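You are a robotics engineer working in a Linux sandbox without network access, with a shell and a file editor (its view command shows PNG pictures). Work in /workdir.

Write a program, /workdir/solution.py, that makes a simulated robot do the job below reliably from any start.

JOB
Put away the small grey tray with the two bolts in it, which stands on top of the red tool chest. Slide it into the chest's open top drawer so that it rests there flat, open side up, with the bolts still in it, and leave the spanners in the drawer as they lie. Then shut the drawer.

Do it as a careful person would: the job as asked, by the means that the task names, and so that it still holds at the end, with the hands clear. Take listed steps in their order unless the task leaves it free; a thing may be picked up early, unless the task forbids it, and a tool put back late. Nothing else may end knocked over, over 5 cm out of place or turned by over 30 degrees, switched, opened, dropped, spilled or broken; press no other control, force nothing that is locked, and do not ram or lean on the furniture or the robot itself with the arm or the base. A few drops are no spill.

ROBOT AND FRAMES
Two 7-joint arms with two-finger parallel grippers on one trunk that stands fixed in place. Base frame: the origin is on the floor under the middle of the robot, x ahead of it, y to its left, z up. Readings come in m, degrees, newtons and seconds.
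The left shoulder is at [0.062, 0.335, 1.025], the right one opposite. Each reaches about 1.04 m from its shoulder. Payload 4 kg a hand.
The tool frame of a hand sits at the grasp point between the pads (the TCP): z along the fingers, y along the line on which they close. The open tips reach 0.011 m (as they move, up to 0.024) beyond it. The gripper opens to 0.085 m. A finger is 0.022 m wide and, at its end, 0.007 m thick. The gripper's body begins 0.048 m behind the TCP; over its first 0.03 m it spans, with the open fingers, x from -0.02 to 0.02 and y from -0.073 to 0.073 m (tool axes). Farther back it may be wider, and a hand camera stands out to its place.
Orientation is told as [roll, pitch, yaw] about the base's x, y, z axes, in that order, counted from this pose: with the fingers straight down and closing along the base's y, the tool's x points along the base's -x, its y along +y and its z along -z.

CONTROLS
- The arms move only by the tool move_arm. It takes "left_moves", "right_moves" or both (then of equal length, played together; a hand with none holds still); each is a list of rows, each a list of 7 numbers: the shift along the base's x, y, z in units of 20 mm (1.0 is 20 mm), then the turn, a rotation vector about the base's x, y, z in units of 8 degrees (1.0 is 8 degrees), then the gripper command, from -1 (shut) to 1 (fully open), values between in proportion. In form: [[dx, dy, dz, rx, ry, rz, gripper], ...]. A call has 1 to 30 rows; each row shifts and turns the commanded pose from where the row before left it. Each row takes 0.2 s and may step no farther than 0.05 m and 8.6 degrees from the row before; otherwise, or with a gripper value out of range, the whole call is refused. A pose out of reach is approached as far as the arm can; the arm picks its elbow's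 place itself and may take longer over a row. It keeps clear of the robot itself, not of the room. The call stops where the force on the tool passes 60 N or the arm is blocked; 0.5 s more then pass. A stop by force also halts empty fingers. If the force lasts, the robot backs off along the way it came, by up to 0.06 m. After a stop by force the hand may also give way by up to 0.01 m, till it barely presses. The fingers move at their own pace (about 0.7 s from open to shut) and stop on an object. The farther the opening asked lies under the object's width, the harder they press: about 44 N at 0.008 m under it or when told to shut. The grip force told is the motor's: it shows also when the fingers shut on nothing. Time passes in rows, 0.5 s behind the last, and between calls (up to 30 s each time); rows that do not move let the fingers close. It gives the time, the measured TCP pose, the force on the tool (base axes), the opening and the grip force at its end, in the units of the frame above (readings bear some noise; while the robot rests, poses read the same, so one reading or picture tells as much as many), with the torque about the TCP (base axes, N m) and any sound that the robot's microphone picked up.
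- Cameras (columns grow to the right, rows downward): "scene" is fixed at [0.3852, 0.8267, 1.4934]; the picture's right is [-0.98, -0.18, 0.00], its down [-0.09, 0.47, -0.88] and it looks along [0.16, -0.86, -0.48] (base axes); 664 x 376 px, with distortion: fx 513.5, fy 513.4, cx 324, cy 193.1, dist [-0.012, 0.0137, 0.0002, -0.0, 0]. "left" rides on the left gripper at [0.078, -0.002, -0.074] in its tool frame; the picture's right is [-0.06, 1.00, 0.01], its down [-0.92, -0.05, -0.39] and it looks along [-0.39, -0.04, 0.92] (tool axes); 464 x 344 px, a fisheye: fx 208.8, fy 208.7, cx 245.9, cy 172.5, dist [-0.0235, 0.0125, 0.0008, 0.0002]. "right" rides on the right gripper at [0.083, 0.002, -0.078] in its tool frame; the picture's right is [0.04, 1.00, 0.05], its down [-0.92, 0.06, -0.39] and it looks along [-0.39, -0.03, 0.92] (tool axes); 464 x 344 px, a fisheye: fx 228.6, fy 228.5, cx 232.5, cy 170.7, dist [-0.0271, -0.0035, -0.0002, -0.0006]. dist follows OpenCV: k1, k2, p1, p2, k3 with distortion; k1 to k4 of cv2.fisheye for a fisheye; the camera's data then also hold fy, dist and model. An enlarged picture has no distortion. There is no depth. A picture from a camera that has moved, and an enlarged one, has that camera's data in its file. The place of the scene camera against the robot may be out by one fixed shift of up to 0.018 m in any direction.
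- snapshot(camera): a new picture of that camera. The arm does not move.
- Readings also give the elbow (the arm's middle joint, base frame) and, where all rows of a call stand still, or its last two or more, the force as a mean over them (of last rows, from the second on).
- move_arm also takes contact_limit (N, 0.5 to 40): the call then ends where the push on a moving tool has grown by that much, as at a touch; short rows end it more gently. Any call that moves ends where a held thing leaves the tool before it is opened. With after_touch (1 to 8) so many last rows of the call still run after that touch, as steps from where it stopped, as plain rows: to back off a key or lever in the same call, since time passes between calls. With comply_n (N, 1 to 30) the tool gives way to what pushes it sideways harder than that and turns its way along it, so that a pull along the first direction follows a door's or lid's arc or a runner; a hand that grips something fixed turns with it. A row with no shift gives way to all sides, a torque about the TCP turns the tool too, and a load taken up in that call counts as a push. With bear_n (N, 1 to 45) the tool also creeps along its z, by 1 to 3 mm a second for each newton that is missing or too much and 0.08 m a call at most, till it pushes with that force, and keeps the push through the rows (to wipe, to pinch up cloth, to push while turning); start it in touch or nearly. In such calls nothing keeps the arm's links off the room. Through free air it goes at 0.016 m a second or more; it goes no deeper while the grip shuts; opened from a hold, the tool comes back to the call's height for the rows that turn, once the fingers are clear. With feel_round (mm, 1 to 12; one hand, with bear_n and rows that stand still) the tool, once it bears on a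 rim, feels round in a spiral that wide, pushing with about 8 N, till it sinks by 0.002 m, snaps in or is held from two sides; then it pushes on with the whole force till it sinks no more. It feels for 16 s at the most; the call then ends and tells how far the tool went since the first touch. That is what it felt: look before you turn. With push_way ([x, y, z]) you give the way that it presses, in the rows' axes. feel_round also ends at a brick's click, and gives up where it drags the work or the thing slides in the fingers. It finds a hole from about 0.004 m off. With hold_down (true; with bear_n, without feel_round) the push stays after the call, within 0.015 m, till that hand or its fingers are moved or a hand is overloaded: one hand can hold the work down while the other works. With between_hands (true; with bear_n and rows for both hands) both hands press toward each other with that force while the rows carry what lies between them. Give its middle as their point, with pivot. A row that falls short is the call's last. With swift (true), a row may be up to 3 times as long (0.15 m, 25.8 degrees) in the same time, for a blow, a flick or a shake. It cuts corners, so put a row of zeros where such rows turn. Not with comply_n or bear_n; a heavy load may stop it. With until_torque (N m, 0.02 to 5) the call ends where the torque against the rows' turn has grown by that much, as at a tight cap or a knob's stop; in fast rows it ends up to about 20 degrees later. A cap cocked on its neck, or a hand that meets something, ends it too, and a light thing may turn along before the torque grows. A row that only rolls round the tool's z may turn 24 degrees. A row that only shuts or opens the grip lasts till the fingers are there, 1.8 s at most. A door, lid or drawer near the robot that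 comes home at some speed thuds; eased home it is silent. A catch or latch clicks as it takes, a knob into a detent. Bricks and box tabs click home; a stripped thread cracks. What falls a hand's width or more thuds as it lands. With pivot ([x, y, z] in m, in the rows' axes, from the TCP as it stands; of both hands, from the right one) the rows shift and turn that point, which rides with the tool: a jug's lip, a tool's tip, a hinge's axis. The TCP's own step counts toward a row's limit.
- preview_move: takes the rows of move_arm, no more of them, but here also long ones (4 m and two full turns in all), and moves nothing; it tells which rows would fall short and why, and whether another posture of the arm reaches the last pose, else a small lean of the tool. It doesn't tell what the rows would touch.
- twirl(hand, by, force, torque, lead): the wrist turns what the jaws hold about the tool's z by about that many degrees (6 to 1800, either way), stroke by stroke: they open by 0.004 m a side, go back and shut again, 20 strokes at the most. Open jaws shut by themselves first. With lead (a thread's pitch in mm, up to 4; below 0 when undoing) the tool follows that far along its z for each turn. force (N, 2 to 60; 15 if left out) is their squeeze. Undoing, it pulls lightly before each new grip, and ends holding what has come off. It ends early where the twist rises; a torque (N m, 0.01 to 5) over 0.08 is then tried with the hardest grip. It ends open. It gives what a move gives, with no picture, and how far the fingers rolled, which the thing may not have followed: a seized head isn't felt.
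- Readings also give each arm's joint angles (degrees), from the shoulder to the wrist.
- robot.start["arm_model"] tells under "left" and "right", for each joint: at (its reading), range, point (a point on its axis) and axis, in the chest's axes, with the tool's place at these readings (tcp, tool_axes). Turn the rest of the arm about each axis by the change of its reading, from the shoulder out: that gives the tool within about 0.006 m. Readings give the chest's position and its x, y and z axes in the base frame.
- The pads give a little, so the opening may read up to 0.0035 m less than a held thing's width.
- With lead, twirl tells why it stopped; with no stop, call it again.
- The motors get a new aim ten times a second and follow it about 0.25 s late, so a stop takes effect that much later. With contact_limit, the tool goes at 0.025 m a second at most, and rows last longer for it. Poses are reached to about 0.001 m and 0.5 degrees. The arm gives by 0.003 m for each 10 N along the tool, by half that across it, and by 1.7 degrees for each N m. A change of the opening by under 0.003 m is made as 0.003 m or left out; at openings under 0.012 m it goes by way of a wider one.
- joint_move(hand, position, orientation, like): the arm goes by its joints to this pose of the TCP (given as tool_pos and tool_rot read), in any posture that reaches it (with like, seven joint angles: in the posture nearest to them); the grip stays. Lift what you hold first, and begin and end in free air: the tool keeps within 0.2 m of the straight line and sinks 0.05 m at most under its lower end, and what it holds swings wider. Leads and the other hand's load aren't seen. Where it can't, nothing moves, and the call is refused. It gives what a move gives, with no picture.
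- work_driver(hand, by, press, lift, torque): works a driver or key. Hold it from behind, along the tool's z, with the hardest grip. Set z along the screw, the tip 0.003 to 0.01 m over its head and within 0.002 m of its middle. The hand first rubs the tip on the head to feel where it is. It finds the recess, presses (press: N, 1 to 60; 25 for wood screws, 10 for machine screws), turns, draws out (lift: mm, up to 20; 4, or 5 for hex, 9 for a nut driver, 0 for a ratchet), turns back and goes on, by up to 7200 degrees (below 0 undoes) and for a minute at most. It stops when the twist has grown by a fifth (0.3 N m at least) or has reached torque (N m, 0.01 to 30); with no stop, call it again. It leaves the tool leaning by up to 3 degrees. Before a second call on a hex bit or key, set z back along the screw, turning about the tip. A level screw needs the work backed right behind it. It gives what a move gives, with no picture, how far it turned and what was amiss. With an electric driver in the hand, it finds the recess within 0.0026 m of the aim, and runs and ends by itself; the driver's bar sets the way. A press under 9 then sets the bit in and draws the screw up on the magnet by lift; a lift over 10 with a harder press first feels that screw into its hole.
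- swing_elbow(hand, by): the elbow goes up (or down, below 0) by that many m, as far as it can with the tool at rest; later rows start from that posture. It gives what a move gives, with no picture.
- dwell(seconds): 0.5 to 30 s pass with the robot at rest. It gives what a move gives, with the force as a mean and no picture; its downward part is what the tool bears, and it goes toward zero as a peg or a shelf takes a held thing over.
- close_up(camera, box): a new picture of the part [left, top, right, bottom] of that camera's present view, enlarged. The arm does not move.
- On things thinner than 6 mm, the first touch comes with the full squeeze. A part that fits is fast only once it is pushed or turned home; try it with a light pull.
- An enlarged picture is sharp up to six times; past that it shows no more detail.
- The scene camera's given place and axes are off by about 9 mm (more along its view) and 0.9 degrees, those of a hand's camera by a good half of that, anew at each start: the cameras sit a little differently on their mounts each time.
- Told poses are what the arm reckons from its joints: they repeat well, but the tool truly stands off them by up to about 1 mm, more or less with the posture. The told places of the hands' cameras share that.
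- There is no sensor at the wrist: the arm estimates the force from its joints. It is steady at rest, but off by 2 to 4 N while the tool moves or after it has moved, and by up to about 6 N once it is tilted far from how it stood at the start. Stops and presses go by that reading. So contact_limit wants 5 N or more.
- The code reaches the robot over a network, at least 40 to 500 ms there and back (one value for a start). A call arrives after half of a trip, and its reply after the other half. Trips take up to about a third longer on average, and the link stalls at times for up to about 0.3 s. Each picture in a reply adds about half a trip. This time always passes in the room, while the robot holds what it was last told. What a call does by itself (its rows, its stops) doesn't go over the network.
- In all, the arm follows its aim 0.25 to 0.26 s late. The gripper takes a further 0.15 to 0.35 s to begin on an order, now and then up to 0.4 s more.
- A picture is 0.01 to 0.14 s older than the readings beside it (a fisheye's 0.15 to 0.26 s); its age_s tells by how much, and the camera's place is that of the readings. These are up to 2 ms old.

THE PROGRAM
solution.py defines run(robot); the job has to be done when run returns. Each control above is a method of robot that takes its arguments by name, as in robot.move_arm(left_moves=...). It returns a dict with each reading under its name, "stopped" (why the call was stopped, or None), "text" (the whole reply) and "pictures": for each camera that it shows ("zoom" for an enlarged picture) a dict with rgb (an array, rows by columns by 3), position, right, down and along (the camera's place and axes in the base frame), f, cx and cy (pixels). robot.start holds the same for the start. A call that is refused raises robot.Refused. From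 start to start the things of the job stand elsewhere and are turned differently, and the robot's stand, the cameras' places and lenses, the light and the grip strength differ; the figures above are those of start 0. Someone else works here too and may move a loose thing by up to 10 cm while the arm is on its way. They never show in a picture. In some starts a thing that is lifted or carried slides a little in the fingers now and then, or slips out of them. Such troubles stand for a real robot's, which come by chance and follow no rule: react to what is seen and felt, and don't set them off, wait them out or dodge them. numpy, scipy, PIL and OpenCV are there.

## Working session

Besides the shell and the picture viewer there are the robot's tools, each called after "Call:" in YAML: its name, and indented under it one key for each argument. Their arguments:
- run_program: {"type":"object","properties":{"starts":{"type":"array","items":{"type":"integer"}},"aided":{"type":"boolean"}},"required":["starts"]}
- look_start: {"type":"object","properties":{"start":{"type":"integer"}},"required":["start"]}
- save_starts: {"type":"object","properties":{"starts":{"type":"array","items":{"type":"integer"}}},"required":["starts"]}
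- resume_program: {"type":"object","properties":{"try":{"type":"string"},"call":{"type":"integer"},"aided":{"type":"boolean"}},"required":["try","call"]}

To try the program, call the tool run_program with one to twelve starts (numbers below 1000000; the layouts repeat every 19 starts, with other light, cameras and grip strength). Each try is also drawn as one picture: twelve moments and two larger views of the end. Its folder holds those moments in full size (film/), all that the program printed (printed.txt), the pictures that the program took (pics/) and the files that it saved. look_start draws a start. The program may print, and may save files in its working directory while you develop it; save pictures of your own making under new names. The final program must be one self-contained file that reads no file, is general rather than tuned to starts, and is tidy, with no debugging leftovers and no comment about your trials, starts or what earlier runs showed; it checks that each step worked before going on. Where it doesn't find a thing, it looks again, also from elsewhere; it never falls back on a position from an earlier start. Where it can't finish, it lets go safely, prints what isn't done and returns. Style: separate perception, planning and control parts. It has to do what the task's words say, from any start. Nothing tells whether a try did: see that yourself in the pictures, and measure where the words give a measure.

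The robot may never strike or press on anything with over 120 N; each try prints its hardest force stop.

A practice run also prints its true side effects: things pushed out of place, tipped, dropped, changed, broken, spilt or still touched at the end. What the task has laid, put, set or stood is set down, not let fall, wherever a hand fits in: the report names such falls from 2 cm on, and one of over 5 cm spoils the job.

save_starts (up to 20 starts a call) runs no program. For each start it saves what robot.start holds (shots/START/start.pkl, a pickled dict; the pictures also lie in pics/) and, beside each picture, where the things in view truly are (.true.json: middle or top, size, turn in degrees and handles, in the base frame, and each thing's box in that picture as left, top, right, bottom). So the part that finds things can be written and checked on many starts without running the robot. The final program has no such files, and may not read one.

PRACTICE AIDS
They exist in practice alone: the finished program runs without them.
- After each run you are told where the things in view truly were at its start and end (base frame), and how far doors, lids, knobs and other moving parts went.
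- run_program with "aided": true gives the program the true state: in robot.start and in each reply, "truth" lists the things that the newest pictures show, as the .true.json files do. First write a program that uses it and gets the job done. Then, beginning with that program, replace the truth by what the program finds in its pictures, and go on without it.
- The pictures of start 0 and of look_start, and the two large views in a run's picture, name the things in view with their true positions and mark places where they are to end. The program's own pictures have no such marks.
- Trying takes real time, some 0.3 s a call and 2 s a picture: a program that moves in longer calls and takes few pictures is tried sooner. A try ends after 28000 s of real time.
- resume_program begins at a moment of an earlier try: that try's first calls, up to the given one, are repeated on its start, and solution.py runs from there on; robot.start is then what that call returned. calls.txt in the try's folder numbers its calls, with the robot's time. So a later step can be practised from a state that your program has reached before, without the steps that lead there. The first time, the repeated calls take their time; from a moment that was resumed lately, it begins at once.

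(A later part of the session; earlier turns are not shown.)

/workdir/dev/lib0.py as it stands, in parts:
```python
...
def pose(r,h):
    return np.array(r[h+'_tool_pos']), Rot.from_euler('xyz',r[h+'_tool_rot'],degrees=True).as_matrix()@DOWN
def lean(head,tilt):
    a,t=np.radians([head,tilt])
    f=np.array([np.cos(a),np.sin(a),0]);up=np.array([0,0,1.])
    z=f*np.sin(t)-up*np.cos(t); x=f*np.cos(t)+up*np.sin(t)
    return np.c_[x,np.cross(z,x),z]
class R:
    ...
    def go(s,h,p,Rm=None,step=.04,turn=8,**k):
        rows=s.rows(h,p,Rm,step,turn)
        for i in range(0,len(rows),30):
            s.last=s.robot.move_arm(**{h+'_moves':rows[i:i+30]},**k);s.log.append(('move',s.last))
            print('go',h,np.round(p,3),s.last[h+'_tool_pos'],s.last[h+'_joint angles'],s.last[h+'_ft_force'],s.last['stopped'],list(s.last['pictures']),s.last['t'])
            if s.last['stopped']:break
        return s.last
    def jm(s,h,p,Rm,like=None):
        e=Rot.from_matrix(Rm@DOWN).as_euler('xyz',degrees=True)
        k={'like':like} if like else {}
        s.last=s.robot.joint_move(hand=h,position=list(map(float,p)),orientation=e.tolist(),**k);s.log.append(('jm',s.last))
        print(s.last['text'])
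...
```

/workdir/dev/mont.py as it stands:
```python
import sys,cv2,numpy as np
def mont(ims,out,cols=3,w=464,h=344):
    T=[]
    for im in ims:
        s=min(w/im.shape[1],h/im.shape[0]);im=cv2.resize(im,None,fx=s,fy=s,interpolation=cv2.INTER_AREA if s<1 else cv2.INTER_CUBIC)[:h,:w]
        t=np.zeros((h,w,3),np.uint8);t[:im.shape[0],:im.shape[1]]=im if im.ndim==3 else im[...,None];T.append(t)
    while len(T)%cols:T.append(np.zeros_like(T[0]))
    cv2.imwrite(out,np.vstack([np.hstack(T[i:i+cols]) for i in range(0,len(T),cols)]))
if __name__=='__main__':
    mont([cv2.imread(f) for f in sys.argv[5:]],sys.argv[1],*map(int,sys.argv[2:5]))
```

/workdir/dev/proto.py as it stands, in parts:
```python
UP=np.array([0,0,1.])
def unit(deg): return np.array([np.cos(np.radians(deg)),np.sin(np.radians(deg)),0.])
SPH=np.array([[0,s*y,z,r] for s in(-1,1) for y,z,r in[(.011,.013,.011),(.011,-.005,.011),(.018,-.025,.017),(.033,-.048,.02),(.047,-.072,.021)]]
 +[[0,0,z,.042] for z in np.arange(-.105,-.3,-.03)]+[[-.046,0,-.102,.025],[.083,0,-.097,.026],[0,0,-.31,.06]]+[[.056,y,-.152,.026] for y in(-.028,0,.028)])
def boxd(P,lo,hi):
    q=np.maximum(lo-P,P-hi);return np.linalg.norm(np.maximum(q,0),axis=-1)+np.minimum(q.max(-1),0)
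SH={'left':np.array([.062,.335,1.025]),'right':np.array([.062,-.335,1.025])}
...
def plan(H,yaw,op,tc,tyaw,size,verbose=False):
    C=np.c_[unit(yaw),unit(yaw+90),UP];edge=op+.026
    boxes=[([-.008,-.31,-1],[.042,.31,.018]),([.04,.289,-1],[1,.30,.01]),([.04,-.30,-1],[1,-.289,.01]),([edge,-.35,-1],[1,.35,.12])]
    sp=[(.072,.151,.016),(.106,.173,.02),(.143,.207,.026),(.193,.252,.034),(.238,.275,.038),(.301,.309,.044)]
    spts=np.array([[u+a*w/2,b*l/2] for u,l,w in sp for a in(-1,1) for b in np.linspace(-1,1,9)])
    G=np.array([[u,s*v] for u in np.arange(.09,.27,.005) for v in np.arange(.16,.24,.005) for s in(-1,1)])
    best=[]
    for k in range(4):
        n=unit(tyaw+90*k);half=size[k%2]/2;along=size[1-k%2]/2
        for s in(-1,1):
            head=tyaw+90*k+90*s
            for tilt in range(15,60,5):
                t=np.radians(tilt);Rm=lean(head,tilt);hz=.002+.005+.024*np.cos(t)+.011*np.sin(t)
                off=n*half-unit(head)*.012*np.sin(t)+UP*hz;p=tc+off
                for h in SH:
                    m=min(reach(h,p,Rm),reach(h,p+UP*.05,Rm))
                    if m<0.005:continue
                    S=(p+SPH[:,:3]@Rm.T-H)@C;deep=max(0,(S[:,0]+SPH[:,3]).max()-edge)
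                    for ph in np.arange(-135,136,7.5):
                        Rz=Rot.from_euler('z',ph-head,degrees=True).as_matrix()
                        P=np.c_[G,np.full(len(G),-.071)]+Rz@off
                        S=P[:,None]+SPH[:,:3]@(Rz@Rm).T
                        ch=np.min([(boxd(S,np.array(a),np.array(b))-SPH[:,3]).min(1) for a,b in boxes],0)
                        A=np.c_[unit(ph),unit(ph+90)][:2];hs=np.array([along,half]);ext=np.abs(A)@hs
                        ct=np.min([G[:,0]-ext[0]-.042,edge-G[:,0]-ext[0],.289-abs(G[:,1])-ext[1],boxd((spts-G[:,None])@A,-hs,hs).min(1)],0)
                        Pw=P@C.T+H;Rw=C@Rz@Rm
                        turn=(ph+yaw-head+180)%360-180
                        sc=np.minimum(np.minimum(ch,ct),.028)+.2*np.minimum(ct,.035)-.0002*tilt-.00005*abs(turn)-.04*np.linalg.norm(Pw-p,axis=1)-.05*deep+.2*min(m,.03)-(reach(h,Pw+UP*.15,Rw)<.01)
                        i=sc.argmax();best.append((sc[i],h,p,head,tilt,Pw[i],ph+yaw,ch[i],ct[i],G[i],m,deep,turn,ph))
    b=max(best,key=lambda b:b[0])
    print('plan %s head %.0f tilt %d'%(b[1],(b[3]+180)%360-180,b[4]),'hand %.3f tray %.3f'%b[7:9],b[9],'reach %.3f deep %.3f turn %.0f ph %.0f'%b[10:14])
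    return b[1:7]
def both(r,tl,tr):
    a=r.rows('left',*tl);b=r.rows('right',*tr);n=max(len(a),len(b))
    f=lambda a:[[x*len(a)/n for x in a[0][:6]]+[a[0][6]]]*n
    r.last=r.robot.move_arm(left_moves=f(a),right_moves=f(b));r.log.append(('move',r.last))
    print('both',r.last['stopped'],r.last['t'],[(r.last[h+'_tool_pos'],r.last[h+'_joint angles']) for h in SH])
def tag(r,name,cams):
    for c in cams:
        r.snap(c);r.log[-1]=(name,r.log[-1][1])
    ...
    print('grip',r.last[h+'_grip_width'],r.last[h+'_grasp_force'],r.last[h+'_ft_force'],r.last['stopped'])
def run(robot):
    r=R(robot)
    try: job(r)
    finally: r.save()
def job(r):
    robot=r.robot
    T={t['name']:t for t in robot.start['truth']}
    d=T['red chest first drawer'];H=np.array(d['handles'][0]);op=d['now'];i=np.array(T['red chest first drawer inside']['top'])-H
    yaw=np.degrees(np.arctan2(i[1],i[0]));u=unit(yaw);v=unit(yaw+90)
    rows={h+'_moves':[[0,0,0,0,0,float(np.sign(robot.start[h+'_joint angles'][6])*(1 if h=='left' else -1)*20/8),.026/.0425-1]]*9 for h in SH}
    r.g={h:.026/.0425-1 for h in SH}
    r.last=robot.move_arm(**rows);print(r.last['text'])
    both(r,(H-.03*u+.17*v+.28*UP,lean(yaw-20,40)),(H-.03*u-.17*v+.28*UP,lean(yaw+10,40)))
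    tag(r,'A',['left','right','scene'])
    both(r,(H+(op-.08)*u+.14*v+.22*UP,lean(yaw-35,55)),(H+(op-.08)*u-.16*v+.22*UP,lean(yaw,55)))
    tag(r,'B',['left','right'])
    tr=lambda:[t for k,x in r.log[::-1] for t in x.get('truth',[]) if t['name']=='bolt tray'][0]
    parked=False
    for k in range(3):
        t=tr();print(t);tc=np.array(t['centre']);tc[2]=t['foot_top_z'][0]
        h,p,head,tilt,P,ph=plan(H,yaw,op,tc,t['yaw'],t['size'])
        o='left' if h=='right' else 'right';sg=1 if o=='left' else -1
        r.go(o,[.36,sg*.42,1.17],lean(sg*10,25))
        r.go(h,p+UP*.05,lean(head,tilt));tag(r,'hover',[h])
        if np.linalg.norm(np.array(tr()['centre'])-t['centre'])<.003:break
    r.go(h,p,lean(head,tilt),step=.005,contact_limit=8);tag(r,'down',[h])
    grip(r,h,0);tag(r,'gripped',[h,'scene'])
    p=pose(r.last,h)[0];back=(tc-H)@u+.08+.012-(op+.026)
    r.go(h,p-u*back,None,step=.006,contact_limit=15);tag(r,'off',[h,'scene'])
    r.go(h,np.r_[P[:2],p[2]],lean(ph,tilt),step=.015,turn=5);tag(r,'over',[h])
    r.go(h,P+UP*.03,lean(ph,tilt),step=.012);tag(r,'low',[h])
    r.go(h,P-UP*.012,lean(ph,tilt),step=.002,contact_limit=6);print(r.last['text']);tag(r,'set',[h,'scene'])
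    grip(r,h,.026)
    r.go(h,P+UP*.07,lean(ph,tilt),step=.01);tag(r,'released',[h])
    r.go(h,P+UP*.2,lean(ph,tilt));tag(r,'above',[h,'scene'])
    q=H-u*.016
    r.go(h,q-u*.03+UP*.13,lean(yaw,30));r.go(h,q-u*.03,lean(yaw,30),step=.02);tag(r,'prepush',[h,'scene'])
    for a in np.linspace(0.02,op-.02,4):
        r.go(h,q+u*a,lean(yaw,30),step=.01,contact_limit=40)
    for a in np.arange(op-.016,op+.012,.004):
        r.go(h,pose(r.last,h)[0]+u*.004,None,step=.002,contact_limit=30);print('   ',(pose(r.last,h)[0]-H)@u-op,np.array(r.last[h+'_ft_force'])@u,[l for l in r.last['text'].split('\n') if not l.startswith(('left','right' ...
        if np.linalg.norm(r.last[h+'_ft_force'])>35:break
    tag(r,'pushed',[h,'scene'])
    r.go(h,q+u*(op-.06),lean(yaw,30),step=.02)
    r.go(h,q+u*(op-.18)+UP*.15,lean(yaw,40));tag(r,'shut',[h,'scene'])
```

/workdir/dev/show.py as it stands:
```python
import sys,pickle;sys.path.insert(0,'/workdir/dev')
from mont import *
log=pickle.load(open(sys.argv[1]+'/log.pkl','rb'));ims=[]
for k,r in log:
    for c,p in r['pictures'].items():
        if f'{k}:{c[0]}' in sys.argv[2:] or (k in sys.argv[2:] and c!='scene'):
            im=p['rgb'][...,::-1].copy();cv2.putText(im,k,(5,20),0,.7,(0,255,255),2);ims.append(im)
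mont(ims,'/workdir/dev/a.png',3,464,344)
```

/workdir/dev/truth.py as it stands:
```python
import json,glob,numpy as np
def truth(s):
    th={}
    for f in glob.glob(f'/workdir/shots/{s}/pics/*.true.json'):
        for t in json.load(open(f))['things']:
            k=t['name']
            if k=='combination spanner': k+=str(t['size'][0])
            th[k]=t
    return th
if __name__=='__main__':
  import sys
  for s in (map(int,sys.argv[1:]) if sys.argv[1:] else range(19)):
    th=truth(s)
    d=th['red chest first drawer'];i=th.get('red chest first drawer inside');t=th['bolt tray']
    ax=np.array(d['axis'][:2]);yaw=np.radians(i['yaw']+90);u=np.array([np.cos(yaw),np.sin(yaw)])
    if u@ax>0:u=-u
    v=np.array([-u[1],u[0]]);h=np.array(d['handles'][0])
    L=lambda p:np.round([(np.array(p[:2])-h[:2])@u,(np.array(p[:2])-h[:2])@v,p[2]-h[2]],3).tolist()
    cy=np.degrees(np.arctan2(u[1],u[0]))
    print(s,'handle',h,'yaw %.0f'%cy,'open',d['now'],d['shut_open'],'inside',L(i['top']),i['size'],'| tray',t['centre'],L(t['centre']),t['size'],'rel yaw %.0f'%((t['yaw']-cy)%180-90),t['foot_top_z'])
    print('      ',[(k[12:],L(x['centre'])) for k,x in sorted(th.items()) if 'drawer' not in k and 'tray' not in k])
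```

View /workdir/dev/a.png

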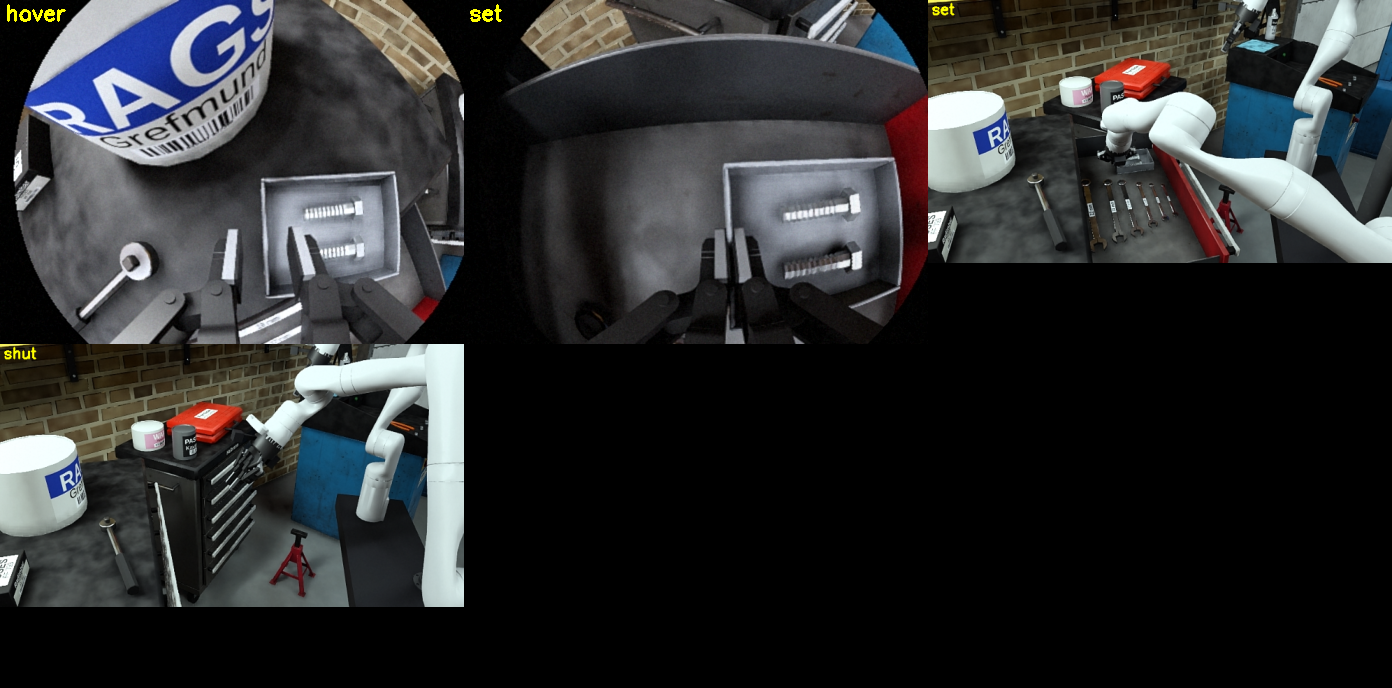

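```bash
cd /workdir; python3 - <<'E'
s=open('dev/proto.py').read()
a=s.index("                    for ph in np.arange(-135,136,7.5):");b=s.index("                        Pw=P@C.T+H")
s=s[:a]+'''                    for ph in np.arange(-135,136,7.5):
                        Rz=RZ(ph-head)
                        if (k%2,ph) not in c1:
                            A=np.c_[unit(ph),unit(ph+90)][:2];hs=np.array([along,half]);ext=np.abs(A)@hs
                            ct=np.min([G0[:,0]-ext[0]-.042,edge-G0[:,0]-ext[0],.289-abs(G0[:,1])-ext[1],boxd((spts-G0[:,None])@A,-hs,hs).min(1)],0)
                            ok=ct>ct.max()-.008;c1[k%2,ph]=G0[ok],ct[ok]
                        G,ct=c1[k%2,ph]
                        P=np.c_[G,np.full(len(G),-.071)]+Rz@off
                        if (k%2,s,tilt,ph) not in c1:
                            S=P[:,None]+SPH[:,:3]@(Rz@Rm).T
                            c1[k%2,s,tilt,ph]=np.min([(boxd(S,np.array(a),np.array(b))-SPH[:,3]).min(1) for a,b in boxes],0)
                        ch=c1[k%2,s,tilt,ph]
'''+s[b:]
s=s.replace("    G=np.array([[u,s*v]","    c1={};G0=np.array([[u,s*v]").replace("SPH=np","RZ=lambda a:np.c_[unit(a),unit(a+90),UP]\nSPH=np",1)
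a=s.index("    rows={h+'_moves'");b=s.index("    tr=lambda")
s=s[:a]+'''    for h,sg,dh in[('right',-1,10),('left',1,-20)]:
        p=H-.05*u+sg*.17*v+.27*UP;Rm=lean(yaw+dh,40);w=p-.31*Rm[:,2]-SH[h]
        r.jm(h,p,Rm,like=[float(-sg*np.degrees(np.arctan2(w[1],w[0]))),0,0,105,0,50,0])
    tag(r,'A',['left','right','scene'])
    r.g={h:.026/.0425-1 for h in SH}
    both(r,(H+(op-.14)*u+.14*v+.22*UP,lean(yaw-40,40)),(H+(op-.14)*u-.16*v+.22*UP,lean(yaw,40)))
    tag(r,'B',['left','right'])
'''+s[b:]
s=s.replace("        r.go(h,p+UP*.05,lean(head,tilt));tag","        r.go(h,p+UP*.10-unit(head)*.05,lean(head,tilt));tag(r,'look',[h])\n        r.go(h,p+UP*.05,lean(head,tilt));tag")
s=s.replace("[.36,sg*.42,1.17]","[.42,sg*.42,1.17]")
a=s.index("    for a in np.linspace(0.02");b=s.index("    tag(r,'pushed'")
s=s[:a]+'''    for a,lim,st in[(op-.07,40,.01),(op-.015,25,.003)]:
        r.go(h,q+u*a,lean(yaw,30),step=st,contact_limit=lim);print('   PUSH',(pose(r.last,h)[0]-H)@u-op,np.array(r.last[h+'_ft_force'])@u,[l for l in r.last['text'].split('\\n') if not l.startswith(('left','right','chest','t:'))])
'''+s[b:]
s=s.replace("q-u*.03","q-u*.045").replace("tag(r,'prepush',[h,'scene'])","pass").replace("tag(r,'pushed',[h,'scene'])","tag(r,'pushed',[h])").replace("tag(r,'down',[h])","pass").replace("'gripped',[h,'scene']","'gripped',[h]").replace("'off',[h,'scene']","'off',[h]")
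s=s.replace("def run(robot):\n","def run(robot):\n    import sys;sys.stdout=open('out.txt','w',buffering=1)\n")
open('dev/proto.py','w').write(s)
E
cat dev/lib0.py dev/proto.py > solution.py; python3 - <<'E'
import sys,time;sys.path.insert(0,'dev')
from solution import *
from truth import truth
for s in range(2):
    T=truth(s);d=T['red chest first drawer'];t=T['bolt tray'];tc=np.array(t['centre']);tc[2]=t['foot_top_z'][0]
    t0=time.time();print(s,d['now'],end=' ');plan(np.array(d['handles'][0]),T['red chest first drawer inside']['yaw']+90,d['now'],tc,t['yaw'],t['size'])
print(time.time()-t0)
E
```

```text
0 0.29 plan left head -3 tilt 35 hand 0.051 tray 0.031 [ 0.135 -0.21 ] reach 0.048 deep 0.108 turn -62 ph -90
1 0.2283 plan left head 91 tilt 20 hand 0.027 tray 0.025 [0.145 0.195] reach 0.104 deep 0.126 turn -4 ph 22
1.4264416694641113
```

Call:
run_program:
  starts: [20,21,22,23,24,25,26,27,28,29,30,31]
  aided: true

```text
start 20: the program ran to its end; ended at 82 s after 40 calls; force stops 0; side effects: none; picture: runs/007_start20/film.png
truly, at the start (base frame, m): bolt tray middle [0.516, 0.621, 0.981], turned -89.0 degrees; red chest first drawer inside top [0.513, 0.538, 0.815], turned -26.0 degrees; red chest first drawer middle [0.494, 0.499, 0.84], slid to 0.2283 (shut 0.0, open 0.328); hex bolt middle [0.497, 0.62, 0.978], turned 12.0 degrees; hex bolt middle [0.534, 0.621, 0.978], turned 12.0 degrees; combination spanner middle [0.448, 0.405, 0.818], turned -27.0 degrees; combination spanner middle [0.462, 0.435, 0.818], turned -26.0 degrees; combination spanner middle [0.479, 0.469, 0.818], turned -27.0 degrees; ratchet middle [0.45, 0.796, 0.982], turned 4.0 degrees
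truly, at the end (base frame, m): bolt tray middle [0.408, 0.761, 0.83], turned -94.0 degrees; red chest first drawer middle [0.595, 0.703, 0.84], slid to 0.0007 (shut 0.0, open 0.328); ratchet middle [0.537, 0.583, 0.731], turned -26.0 degrees; ratchet middle [0.45, 0.796, 0.982], turned 4.0 degrees; red chest second drawer middle [0.578, 0.668, 0.74], slid to 0.0395 (shut 0.0, open 0.328)
truly, parts that move: red chest first drawer slides from 0 (shut) to 328 (open) mm: 228.3 at the start, 0.7 to 228.3 on the way, 0.7 at the end; red chest second drawer slides from 0 (shut) to 328 (open) mm: 39.5 at the start, 39.5 to 39.5 on the way, 39.5 at the end; red chest third drawer slides from 0 (shut) to 328 (open) mm: 58 at the start, 58 to 58 on the way, 58 at the end; red chest fourth drawer slides from 0 (shut) to 328 (open) mm: 45.2 at the start, 45.2 to 45.2 on the way, 45.2 at the end

start 21: the program ran to its end; ended at 90 s after 40 calls; force stops 0; side effects: none; picture: runs/007_start21/film.png
truly, at the start (base frame, m): bolt tray middle [0.753, -0.081, 0.965], turned -55.0 degrees; red chest first drawer inside top [0.622, 0.023, 0.799], turned -73.0 degrees; red chest first drawer middle [0.581, 0.01, 0.824], slid to 0.25 (shut 0.0, open 0.328); combination spanner middle [0.511, -0.002, 0.802], turned -72.0 degrees; combination spanner middle [0.479, -0.022, 0.802], turned -73.0 degrees; combination spanner middle [0.548, 0.004, 0.802], turned -73.0 degrees; hex bolt middle [0.737, -0.093, 0.962], turned 46.0 degrees; combination spanner middle [0.597, 0.014, 0.803], turned -72.0 degrees; combination spanner middle [0.64, 0.028, 0.803], turned -74.0 degrees; hex bolt middle [0.768, -0.071, 0.962], turned 46.0 degrees; ratchet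 middle [0.775, 0.295, 0.966], turned -70.0 degrees; combination spanner middle [0.696, 0.041, 0.803], turned -78.0 degrees
truly, at the end (base frame, m): bolt tray middle [0.832, -0.119, 0.814], turned -163.0 degrees; red chest first drawer middle [0.819, 0.084, 0.824], slid to 0.0 (shut 0.0, open 0.328); combination spanner middle [0.718, 0.053, 0.802], turned -73.0 degrees; combination spanner middle [0.75, 0.073, 0.802], turned -72.0 degrees; ratchet middle [0.681, 0.04, 0.715], turned -72.0 degrees; combination spanner middle [0.787, 0.079, 0.802], turned -73.0 degrees; extension bar middle [0.729, 0.058, 0.708], turned -74.0 degrees; ratchet middle [0.775, 0.295, 0.966], turned -70.0 degrees; hex bolt middle [0.826, -0.1, 0.811], turned -61.0 degrees; red chest second drawer middle [0.77, 0.069, 0.724], slid to 0.0512 (shut 0.0, open 0.328); combination spanner middle [0.836, 0.089, 0.803], turned -72.0 degrees; hex bolt middle [0.837, -0.137, 0.811], turned -61.0 degrees
truly, parts that move: red chest first drawer slides from 0 (shut) to 328 (open) mm: 250 at the start, 0 to 250 on the way, 0 at the end; red chest second drawer slides from 0 (shut) to 328 (open) mm: 51.2 at the start, 51.2 to 51.2 on the way, 51.2 at the end

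start 22: the program ran to its end; ended at 95 s after 40 calls; force stops 0; side effects: none; picture: runs/007_start22/film.png
truly, at the start (base frame, m): bolt tray middle [0.826, -0.07, 0.969], turned -74.0 degrees; red chest first drawer inside top [0.601, 0.027, 0.804], turned -70.0 degrees; red chest first drawer middle [0.56, 0.013, 0.829], slid to 0.3238 (shut 0.0, open 0.328); ratchet middle [0.747, 0.253, 0.972], turned -54.0 degrees; combination spanner middle [0.493, -0.011, 0.807], turned -70.0 degrees; combination spanner middle [0.529, 0.001, 0.807], turned -71.0 degrees; combination spanner middle [0.462, -0.022, 0.807], turned -71.0 degrees; combination spanner middle [0.576, 0.018, 0.808], turned -70.0 degrees; combination spanner middle [0.619, 0.033, 0.808], turned -71.0 degrees; combination spanner middle [0.678, 0.054, 0.808], turned -69.0 degrees; hex bolt middle [0.807, -0.075, 0.967], turned 27.0 degrees
truly, at the end (base frame, m): bolt tray middle [0.901, -0.089, 0.818], turned -161.0 degrees; red chest first drawer middle [0.864, 0.121, 0.829], slid to 0.0011 (shut 0.0, open 0.328); combination spanner middle [0.766, 0.086, 0.807], turned -71.0 degrees; ratchet middle [0.747, 0.253, 0.972], turned -54.0 degrees; combination spanner middle [0.798, 0.097, 0.807], turned -70.0 degrees; ratchet middle [0.716, 0.067, 0.721], turned -70.0 degrees; combination spanner middle [0.833, 0.109, 0.807], turned -71.0 degrees; extension bar middle [0.764, 0.087, 0.714], turned -72.0 degrees; red chest second drawer middle [0.804, 0.1, 0.729], slid to 0.0647 (shut 0.0, open 0.328); hex bolt middle [0.895, -0.071, 0.816], turned -59.0 degrees; combination spanner middle [0.88, 0.126, 0.808], turned -70.0 degrees
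truly, parts that move: red chest first drawer slides from 0 (shut) to 328 (open) mm: 323.8 at the start, 1.1 to 323.8 on the way, 1.1 at the end; red chest second drawer slides from 0 (shut) to 328 (open) mm: 64.7 at the start, 64.7 to 64.7 on the way, 64.7 at the end

start 23: the program ran to its end; ended at 76 s after 40 calls; force stops 0; side effects: none; picture: runs/007_start23/film.png
truly, at the start (base frame, m): bolt tray middle [0.845, 0.015, 0.974], turned -6.0 degrees; red chest first drawer inside top [0.699, 0.098, 0.809], turned -67.0 degrees; red chest first drawer middle [0.659, 0.081, 0.834], slid to 0.25 (shut 0.0, open 0.328); combination spanner middle [0.559, 0.031, 0.811], turned -73.0 degrees; combination spanner middle [0.594, 0.053, 0.811], turned -67.0 degrees
truly, at the end (base frame, m): bolt tray middle [0.968, -0.006, 0.823], turned 1.0 degrees; red chest first drawer middle [0.889, 0.179, 0.834], slid to -0.0 (shut 0.0, open 0.328); ratchet middle [0.791, 0.332, 0.976], turned -59.0 degrees; combination spanner middle [0.859, 0.165, 0.812], turned -68.0 degrees
truly, parts that move: red chest first drawer slides from 0 (shut) to 328 (open) mm: 250 at the start, -0 to 250 on the way, -0 at the end; red chest second drawer slides from 0 (shut) to 328 (open) mm: 0 at the start, 0 to 0 on the way, 0 at the end; red chest third drawer slides from 0 (shut) to 328 (open) mm: 0 at the start, 0 to 0 on the way, 0 at the end; red chest fourth drawer slides from 0 (shut) to 328 (open) mm: 0 at the start, 0 to 0 on the way, 0 at the end

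start 24: the program ran to its end; ended at 83 s after 40 calls; force stops 0; side effects: none; picture: runs/007_start24/film.png
truly, at the start (base frame, m): bolt tray middle [0.808, 0.005, 0.976], turned -75.0 degrees; red chest first drawer inside top [0.626, 0.09, 0.81], turned -68.0 degrees; red chest first drawer middle [0.586, 0.074, 0.835], slid to 0.2797 (shut 0.0, open 0.328); combination spanner middle [0.489, 0.035, 0.813], turned -69.0 degrees; combination spanner middle [0.52, 0.047, 0.813], turned -68.0 degrees
truly, at the end (base frame, m): bolt tray middle [0.891, -0.031, 0.825], turned -158.0 degrees; red chest first drawer middle [0.845, 0.178, 0.835], slid to 0.0 (shut 0.0, open 0.328); ratchet middle [0.789, 0.294, 0.978], turned -101.0 degrees; combination spanner middle [0.815, 0.166, 0.813], turned -69.0 degrees; paste tin middle [0.766, -0.484, 0.901], turned -111.0 degrees
truly, parts that move: red chest first drawer slides from 0 (shut) to 328 (open) mm: 279.7 at the start, 0 to 279.7 on the way, 0 at the end; red chest second drawer slides from 0 (shut) to 328 (open) mm: 0 at the start, 0 to 0 on the way, 0 at the end; red chest third drawer slides from 0 (shut) to 328 (open) mm: 45.9 at the start, 45.9 to 45.9 on the way, 45.9 at the end; red chest fourth drawer slides from 0 (shut) to 328 (open) mm: 61.7 at the start, 61.7 to 61.7 on the way, 61.7 at the end

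start 25: the program ran to its end; ended at 92 s after 40 calls; force stops 0; side effects: none; picture: runs/007_start25/film.png
truly, at the start (base frame, m): bolt tray middle [0.84, 0.002, 0.972], turned 160.0 degrees; red chest first drawer inside top [0.667, 0.072, 0.806], turned -66.0 degrees; red chest first drawer middle [0.627, 0.054, 0.831], slid to 0.2808 (shut 0.0, open 0.328); ratchet middle [0.72, 0.314, 0.974], turned -50.0 degrees; combination spanner middle [0.532, 0.012, 0.809], turned -67.0 degrees; combination spanner middle [0.563, 0.025, 0.809], turned -66.0 degrees; combination spanner middle [0.597, 0.04, 0.809], turned -67.0 degrees; combination spanner middle [0.642, 0.06, 0.81], turned -66.0 degrees
truly, at the end (base frame, m): bolt tray middle [0.934, -0.032, 0.821], turned 31.0 degrees; red chest first drawer middle [0.884, 0.168, 0.831], slid to 0.0 (shut 0.0, open 0.328); combination spanner middle [0.789, 0.126, 0.809], turned -67.0 degrees; ratchet middle [0.72, 0.314, 0.974], turned -50.0 degrees; combination spanner middle [0.82, 0.139, 0.809], turned -66.0 degrees; ratchet middle [0.768, 0.116, 0.723], turned -66.0 degrees; combination spanner middle [0.854, 0.155, 0.809], turned -67.0 degrees; hex bolt middle [0.927, -0.017, 0.818], turned 134.0 degrees; combination spanner middle [0.9, 0.175, 0.81], turned -66.0 degrees; red chest second drawer middle [0.853, 0.155, 0.731], slid to 0.0332 (shut 0.0, open 0.328)
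truly, parts that move: red chest first drawer slides from 0 (shut) to 328 (open) mm: 280.8 at the start, 0 to 280.8 on the way, 0 at the end; red chest second drawer slides from 0 (shut) to 328 (open) mm: 33.2 at the start, 33.2 to 33.2 on the way, 33.2 at the end; red chest third drawer slides from 0 (shut) to 328 (open) mm: 25.4 at the start, 25.4 to 25.4 on the way, 25.4 at the end

start 26: the program ran to its end; ended at 81 s after 40 calls; force stops 0; side effects: none; picture: runs/007_start26/film.png
truly, at the start (base frame, m): bolt tray middle [0.843, -0.084, 0.976], turned 103.0 degrees; red chest first drawer inside top [0.699, -0.002, 0.81], turned -71.0 degrees; red chest first drawer middle [0.658, -0.016, 0.835], slid to 0.2578 (shut 0.0, open 0.328); combination spanner middle [0.56, -0.051, 0.813], turned -72.0 degrees; combination spanner middle [0.591, -0.04, 0.813], turned -71.0 degrees; combination spanner middle [0.627, -0.028, 0.813], turned -72.0 degrees
truly, at the end (base frame, m): bolt tray middle [0.93, -0.138, 0.825], turned 26.0 degrees; red chest first drawer middle [0.902, 0.067, 0.835], slid to 0.0 (shut 0.0, open 0.328); combination spanner middle [0.804, 0.034, 0.813], turned -72.0 degrees; combination spanner middle [0.835, 0.044, 0.813], turned -71.0 degrees; combination spanner middle [0.871, 0.057, 0.813], turned -72.0 degrees; hex bolt middle [0.922, -0.122, 0.822], turned 128.0 degrees; combination spanner middle [0.918, 0.073, 0.814], turned -71.0 degrees; hex bolt middle [0.94, -0.155, 0.822], turned 129.0 degrees
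truly, parts that move: red chest first drawer slides from 0 (shut) to 328 (open) mm: 257.8 at the start, 0 to 257.8 on the way, 0 at the end; red chest second drawer slides from 0 (shut) to 328 (open) mm: 0 at the start, 0 to 0 on the way, 0 at the end; red chest third drawer slides from 0 (shut) to 328 (open) mm: 54 at the start, 54 to 54 on the way, 54 at the end

start 27: the program ran to its end; ended at 81 s after 40 calls; force stops 0; side effects: none; picture: runs/007_start27/film.png
truly, at the start (base frame, m): bolt tray middle [0.752, 0.112, 0.967], turned -38.0 degrees; red chest first drawer inside top [0.624, -0.007, 0.801], turned -68.0 degrees; red chest first drawer middle [0.583, -0.023, 0.826], slid to 0.3213 (shut 0.0, open 0.328); combination spanner middle [0.487, -0.061, 0.803], turned -69.0 degrees; combination spanner middle [0.518, -0.049, 0.804], turned -68.0 degrees; combination spanner middle [0.553, -0.035, 0.804], turned -69.0 degrees
truly, at the end (base frame, m): bolt tray middle [0.816, 0.298, 0.816], turned 22.0 degrees; red chest first drawer middle [0.881, 0.096, 0.826], slid to 0.0009 (shut 0.0, open 0.328); combination spanner middle [0.85, 0.083, 0.804], turned -69.0 degrees; ratchet middle [0.826, 0.264, 0.968], turned -79.0 degrees
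truly, parts that move: red chest first drawer slides from 0 (shut) to 328 (open) mm: 321.3 at the start, 0.9 to 321.3 on the way, 0.9 at the end; red chest second drawer slides from 0 (shut) to 328 (open) mm: 0 at the start, 0 to 0 on the way, 0 at the end; red chest third drawer slides from 0 (shut) to 328 (open) mm: 0 at the start, 0 to 0 on the way, 0 at the end; red chest fourth drawer slides from 0 (shut) to 328 (open) mm: 49.9 at the start, 49.9 to 49.9 on the way, 49.9 at the end

start 28: the program ran to its end; ended at 82 s after 40 calls; force stops 0; side effects: none; picture: runs/007_start28/film.png
truly, at the start (base frame, m): bolt tray middle [0.752, -0.103, 0.966], turned 14.0 degrees; red chest first drawer inside top [0.548, -0.032, 0.801], turned -73.0 degrees; red chest first drawer middle [0.507, -0.045, 0.826], slid to 0.318 (shut 0.0, open 0.328); ratchet middle [0.732, 0.269, 0.968], turned -40.0 degrees; combination spanner middle [0.522, -0.04, 0.805], turned -72.0 degrees; combination spanner middle [0.475, -0.055, 0.804], turned -73.0 degrees; combination spanner middle [0.566, -0.027, 0.805], turned -74.0 degrees; combination spanner middle [0.439, -0.066, 0.804], turned -73.0 degrees; combination spanner middle [0.407, -0.076, 0.804], turned -73.0 degrees; combination spanner middle [0.626, -0.008, 0.805], turned -71.0 degrees
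truly, at the end (base frame, m): bolt tray middle [0.811, -0.156, 0.815], turned 2.0 degrees; red chest first drawer middle [0.769, 0.037, 0.826], slid to 0.0434 (shut 0.0, open 0.328); combination spanner middle [0.669, 0.006, 0.804], turned -73.0 degrees; combination spanner middle [0.701, 0.016, 0.804], turned -73.0 degrees; combination spanner middle [0.737, 0.027, 0.804], turned -73.0 degrees; ratchet middle [0.732, 0.269, 0.968], turned -40.0 degrees; combination spanner middle [0.785, 0.041, 0.805], turned -72.0 degrees; hex bolt middle [0.811, -0.138, 0.813], turned 104.0 degrees; hex bolt middle [0.812, -0.175, 0.813], turned 104.0 degrees; red chest second drawer middle [0.766, 0.036, 0.726], slid to 0.0461 (shut 0.0, open 0.328); combination spanner middle [0.828, 0.055, 0.805], turned -74.0 degrees
truly, parts that move: red chest first drawer slides from 0 (shut) to 328 (open) mm: 318 at the start, 43.4 to 318 on the way, 43.4 at the end; red chest second drawer slides from 0 (shut) to 328 (open) mm: 46.1 at the start, 46.1 to 46.1 on the way, 46.1 at the end

start 29: the program ran to its end; ended at 91 s after 40 calls; force stops 0; side effects: none; picture: runs/007_start29/film.png
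truly, at the start (base frame, m): bolt tray middle [0.776, -0.028, 0.978], turned 172.0 degrees; red chest first drawer inside top [0.632, 0.083, 0.812], turned -65.0 degrees; red chest first drawer middle [0.593, 0.064, 0.837], slid to 0.2331 (shut 0.0, open 0.328); combination spanner middle [0.498, 0.021, 0.815], turned -66.0 degrees; combination spanner middle [0.528, 0.034, 0.815], turned -65.0 degrees; hex bolt middle [0.773, -0.046, 0.975], turned -87.0 degrees; combination spanner middle [0.563, 0.05, 0.815], turned -66.0 degrees; hex bolt middle [0.778, -0.009, 0.975], turned -87.0 degrees; ratchet middle [0.719, 0.259, 0.98], turned -85.0 degrees
truly, at the end (base frame, m): bolt tray middle [0.869, -0.021, 0.827], turned -178.0 degrees; red chest first drawer middle [0.804, 0.161, 0.837], slid to 0.0009 (shut 0.0, open 0.328); ratchet middle [0.719, 0.259, 0.98], turned -85.0 degrees; ratchet middle [0.678, 0.102, 0.729], turned -65.0 degrees; combination spanner middle [0.774, 0.147, 0.815], turned -66.0 degrees; extension bar middle [0.723, 0.126, 0.722], turned -67.0 degrees; paste tin middle [0.758, -0.504, 0.903], turned -108.0 degrees; red chest second drawer middle [0.763, 0.142, 0.737], slid to 0.0461 (shut 0.0, open 0.328)
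truly, parts that move: red chest first drawer slides from 0 (shut) to 328 (open) mm: 233.1 at the start, 0.9 to 233.1 on the way, 0.9 at the end; red chest second drawer slides from 0 (shut) to 328 (open) mm: 46.1 at the start, 46.1 to 46.1 on the way, 46.1 at the end

start 30: the program ran to its end; ended at 87 s after 40 calls; force stops 0; side effects: none; picture: runs/007_start30/film.png
truly, at the start (base frame, m): bolt tray middle [0.824, 0.057, 0.98], turned 48.0 degrees; red chest first drawer inside top [0.662, 0.12, 0.814], turned -64.0 degrees; red chest first drawer middle [0.623, 0.101, 0.839], slid to 0.2683 (shut 0.0, open 0.328); ratchet middle [0.737, 0.323, 0.981], turned -62.0 degrees; combination spanner middle [0.53, 0.054, 0.816], turned -64.0 degrees; combination spanner middle [0.56, 0.069, 0.817], turned -63.0 degrees; combination spanner middle [0.594, 0.086, 0.817], turned -64.0 degrees; combination spanner middle [0.638, 0.108, 0.817], turned -63.0 degrees
truly, at the end (base frame, m): bolt tray middle [0.974, 0.035, 0.829], turned 26.0 degrees; red chest first drawer middle [0.863, 0.22, 0.839], slid to 0.0008 (shut 0.0, open 0.328); ratchet middle [0.737, 0.323, 0.981], turned -62.0 degrees
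truly, parts that move: red chest first drawer slides from 0 (shut) to 328 (open) mm: 268.3 at the start, 0.8 to 268.3 on the way, 0.8 at the end; red chest second drawer slides from 0 (shut) to 328 (open) mm: 0 at the start, 0 to 0 on the way, 0 at the end; red chest third drawer slides from 0 (shut) to 328 (open) mm: 0 at the start, 0 to 0 on the way, 0 at the end; red chest fourth drawer slides from 0 (shut) to 328 (open) mm: 0 at the start, 0 to 0 on the way, 0 at the end

start 31: the program ran to its end; ended at 99 s after 40 calls; force stops 0; side effects: none; picture: runs/007_start31/film.png
truly, at the start (base frame, m): bolt tray middle [0.757, -0.035, 0.972], turned -42.0 degrees; red chest first drawer inside top [0.545, 0.008, 0.807], turned -70.0 degrees; red chest first drawer middle [0.504, -0.007, 0.831], slid to 0.3176 (shut 0.0, open 0.328); ratchet middle [0.696, 0.276, 0.974], turned -77.0 degrees; combination spanner middle [0.406, -0.043, 0.809], turned -71.0 degrees; combination spanner middle [0.52, -0.002, 0.81], turned -69.0 degrees; combination spanner middle [0.473, -0.019, 0.809], turned -70.0 degrees; combination spanner middle [0.562, 0.014, 0.81], turned -71.0 degrees; combination spanner middle [0.438, -0.032, 0.809], turned -70.0 degrees; combination spanner middle [0.621, 0.035, 0.81], turned -68.0 degrees; hex bolt middle [0.746, -0.049, 0.969], turned 60.0 degrees; hex bolt middle [0.769, -0.022, 0.969], turned 60.0 degrees
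truly, at the end (base frame, m): bolt tray middle [0.84, -0.108, 0.821], turned -160.0 degrees; red chest first drawer middle [0.801, 0.102, 0.831], slid to 0.0014 (shut 0.0, open 0.328); combination spanner middle [0.703, 0.066, 0.809], turned -71.0 degrees; ratchet middle [0.696, 0.276, 0.974], turned -77.0 degrees; combination spanner middle [0.734, 0.077, 0.809], turned -70.0 degrees; combination spanner middle [0.77, 0.09, 0.809], turned -70.0 degrees; hex bolt middle [0.834, -0.091, 0.818], turned -58.0 degrees; combination spanner middle [0.816, 0.107, 0.81], turned -69.0 degrees
truly, parts that move: red chest first drawer slides from 0 (shut) to 328 (open) mm: 317.6 at the start, 1.4 to 317.6 on the way, 1.4 at the end; red chest second drawer slides from 0 (shut) to 328 (open) mm: 0 at the start, 0 to 0 on the way, 0 at the end; red chest third drawer slides from 0 (shut) to 328 (open) mm: 46.4 at the start, 46.4 to 46.4 on the way, 46.4 at the end; red chest fourth drawer slides from 0 (shut) to 328 (open) mm: 57.4 at the start, 57.4 to 57.4 on the way, 57.4 at the end
```

```bash
cd /workdir
for s in 20 21 22 23 24 25 26 27 28 29 30 31; do echo $s $(grep -h PUSH runs/007_start$s/out.txt | cut -c1-110 | sed 's/\([0-9]\.[0-9][0-9][0-9][0-9]\)[0-9]*/\1/g') $(grep -h '^grip' runs/007_start$s/out.txt | head -1); done; tail -9 runs/007_start28/out.txt | cut -c1-400; python3 dev/show.py runs/007_start28 pushed shut shut:s
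```

```text
20 PUSH -0.0893 -9.5246 [] PUSH -0.0269 -1.2102 ['heard: click'] grip 0.0027 39.2 [0.3, -0.3, 1.3] None
21 PUSH -0.0883 -6.9460 [] PUSH -0.0289 -1.0338 ['heard: click'] grip 0.0027 34.8 [-0.9, -1.2, 1.2] None
22 PUSH -0.0910 -11.7433 [] PUSH -0.0285 -4.8980 [] grip 0.0029 23.4 [-2.1, 0.5, 1.0] None
23 PUSH -0.0876 -4.0310 [] PUSH -0.0297 -0.1279 ['heard: click'] grip 0.0028 24.1 [2.4, 0.8, -0.6] None
24 PUSH -0.0882 -4.6792 [] PUSH -0.0291 -2.0794 ['heard: click'] grip 0.0029 30.3 [-1.1, 0.5, 0.0] None
25 PUSH -0.0876 -5.3802 [] PUSH -0.0288 -0.2652 ['heard: click'] grip 0.0027 30.2 [0.9, -0.1, 1.3] None
26 PUSH -0.0854 -4.6049 [] PUSH -0.0292 -0.6324 ['heard: click'] grip 0.0028 16.7 [0.4, -0.7, -0.9] None
27 PUSH -0.0903 -7.1606 [] PUSH -0.0279 -2.1964 ['heard: click'] grip 0.0027 37.7 [-1.0, 1.9, 0.9] None
28 PUSH -0.0808 -5.8750 [] PUSH -0.0613 -2.0811 ['stopped in row 11 (right hand): the held thing left the too grip 0.0029 17.8 [-0.2, 0.3, 1.8] None
29 PUSH -0.0933 -12.2646 [] PUSH -0.0268 -8.3399 ['heard: click'] grip 0.0029 20.8 [0.4, 2.1, 1.6] None
30 PUSH -0.0908 -8.4106 [] PUSH -0.0273 -1.6079 ['heard: click'] grip 0.0029 35.7 [1.3, 0.9, 1.1] None
31 PUSH -0.0883 -11.2352 [] PUSH -0.0277 -3.9712 [] grip 0.0029 22.9 [-0.1, -0.3, 0.3] None
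go right [ 0.544 -0.193  1.034] [0.5439, -0.1923, 1.0346] [18.2, 14.5, -1.6, 95.3, 8.4, 51.2, -22.0] [-1.1, -0.1, 0.0] None [] 58.6
go right [ 0.28  -0.115  1.002] [0.2804, -0.116, 1.001] [33.2, -12.1, -26.1, 132.8, 24.1, 37.9, -58.9] [0.2, 0.2, 0.8] None [] 61.3
go right [ 0.28  -0.115  0.872] [0.2797, -0.1144, 0.9061] [22.8, 6.5, -46.7, 145.0, 71.6, 29.3, -115.3] [-1.9, -1.1, 1.4] None [] 63.4
go right [ 0.56  -0.028  0.872] [0.5637, -0.0243, 0.9008] [12.3, 35.9, -36.4, 105.0, 73.6, 32.7, -81.4] [-5.5, -2.1, 39.6] None [] 75.8
   PUSH -0.08089576744019214 -5.875008227751775 []
go right [ 0.612 -0.012  0.872] [0.5831, -0.0208, 0.8594] [11.3, 42.8, -36.8, 99.5, 70.3, 33.8, -74.7] [-1.9, -0.9, 1.7] stopped in row 11 (right hand): the held thing left the tool; the commanded pose is now the measured one [] 78.4
   PUSH -0.06132832811253108 -2.0811585475775742 ['stopped in row 11 (right hand): the held thing left the tool; the commanded pose is now the measured one']
go right [ 0.569 -0.025  0.872] [0.569, -0.0252, 0.8721] [12.1, 39.5, -35.7, 103.2, 72.4, 32.3, -78.8] [-1.0, 0.3, 1.8] None [] 79.6
go right [ 0.455 -0.061  1.022] [0.4544, -0.0612, 1.0216] [6.2, 8.6, -43.8, 119.9, 58.3, 29.9, -76.5] [-1.2, 0.9, 0.5] None [] 81.5
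```

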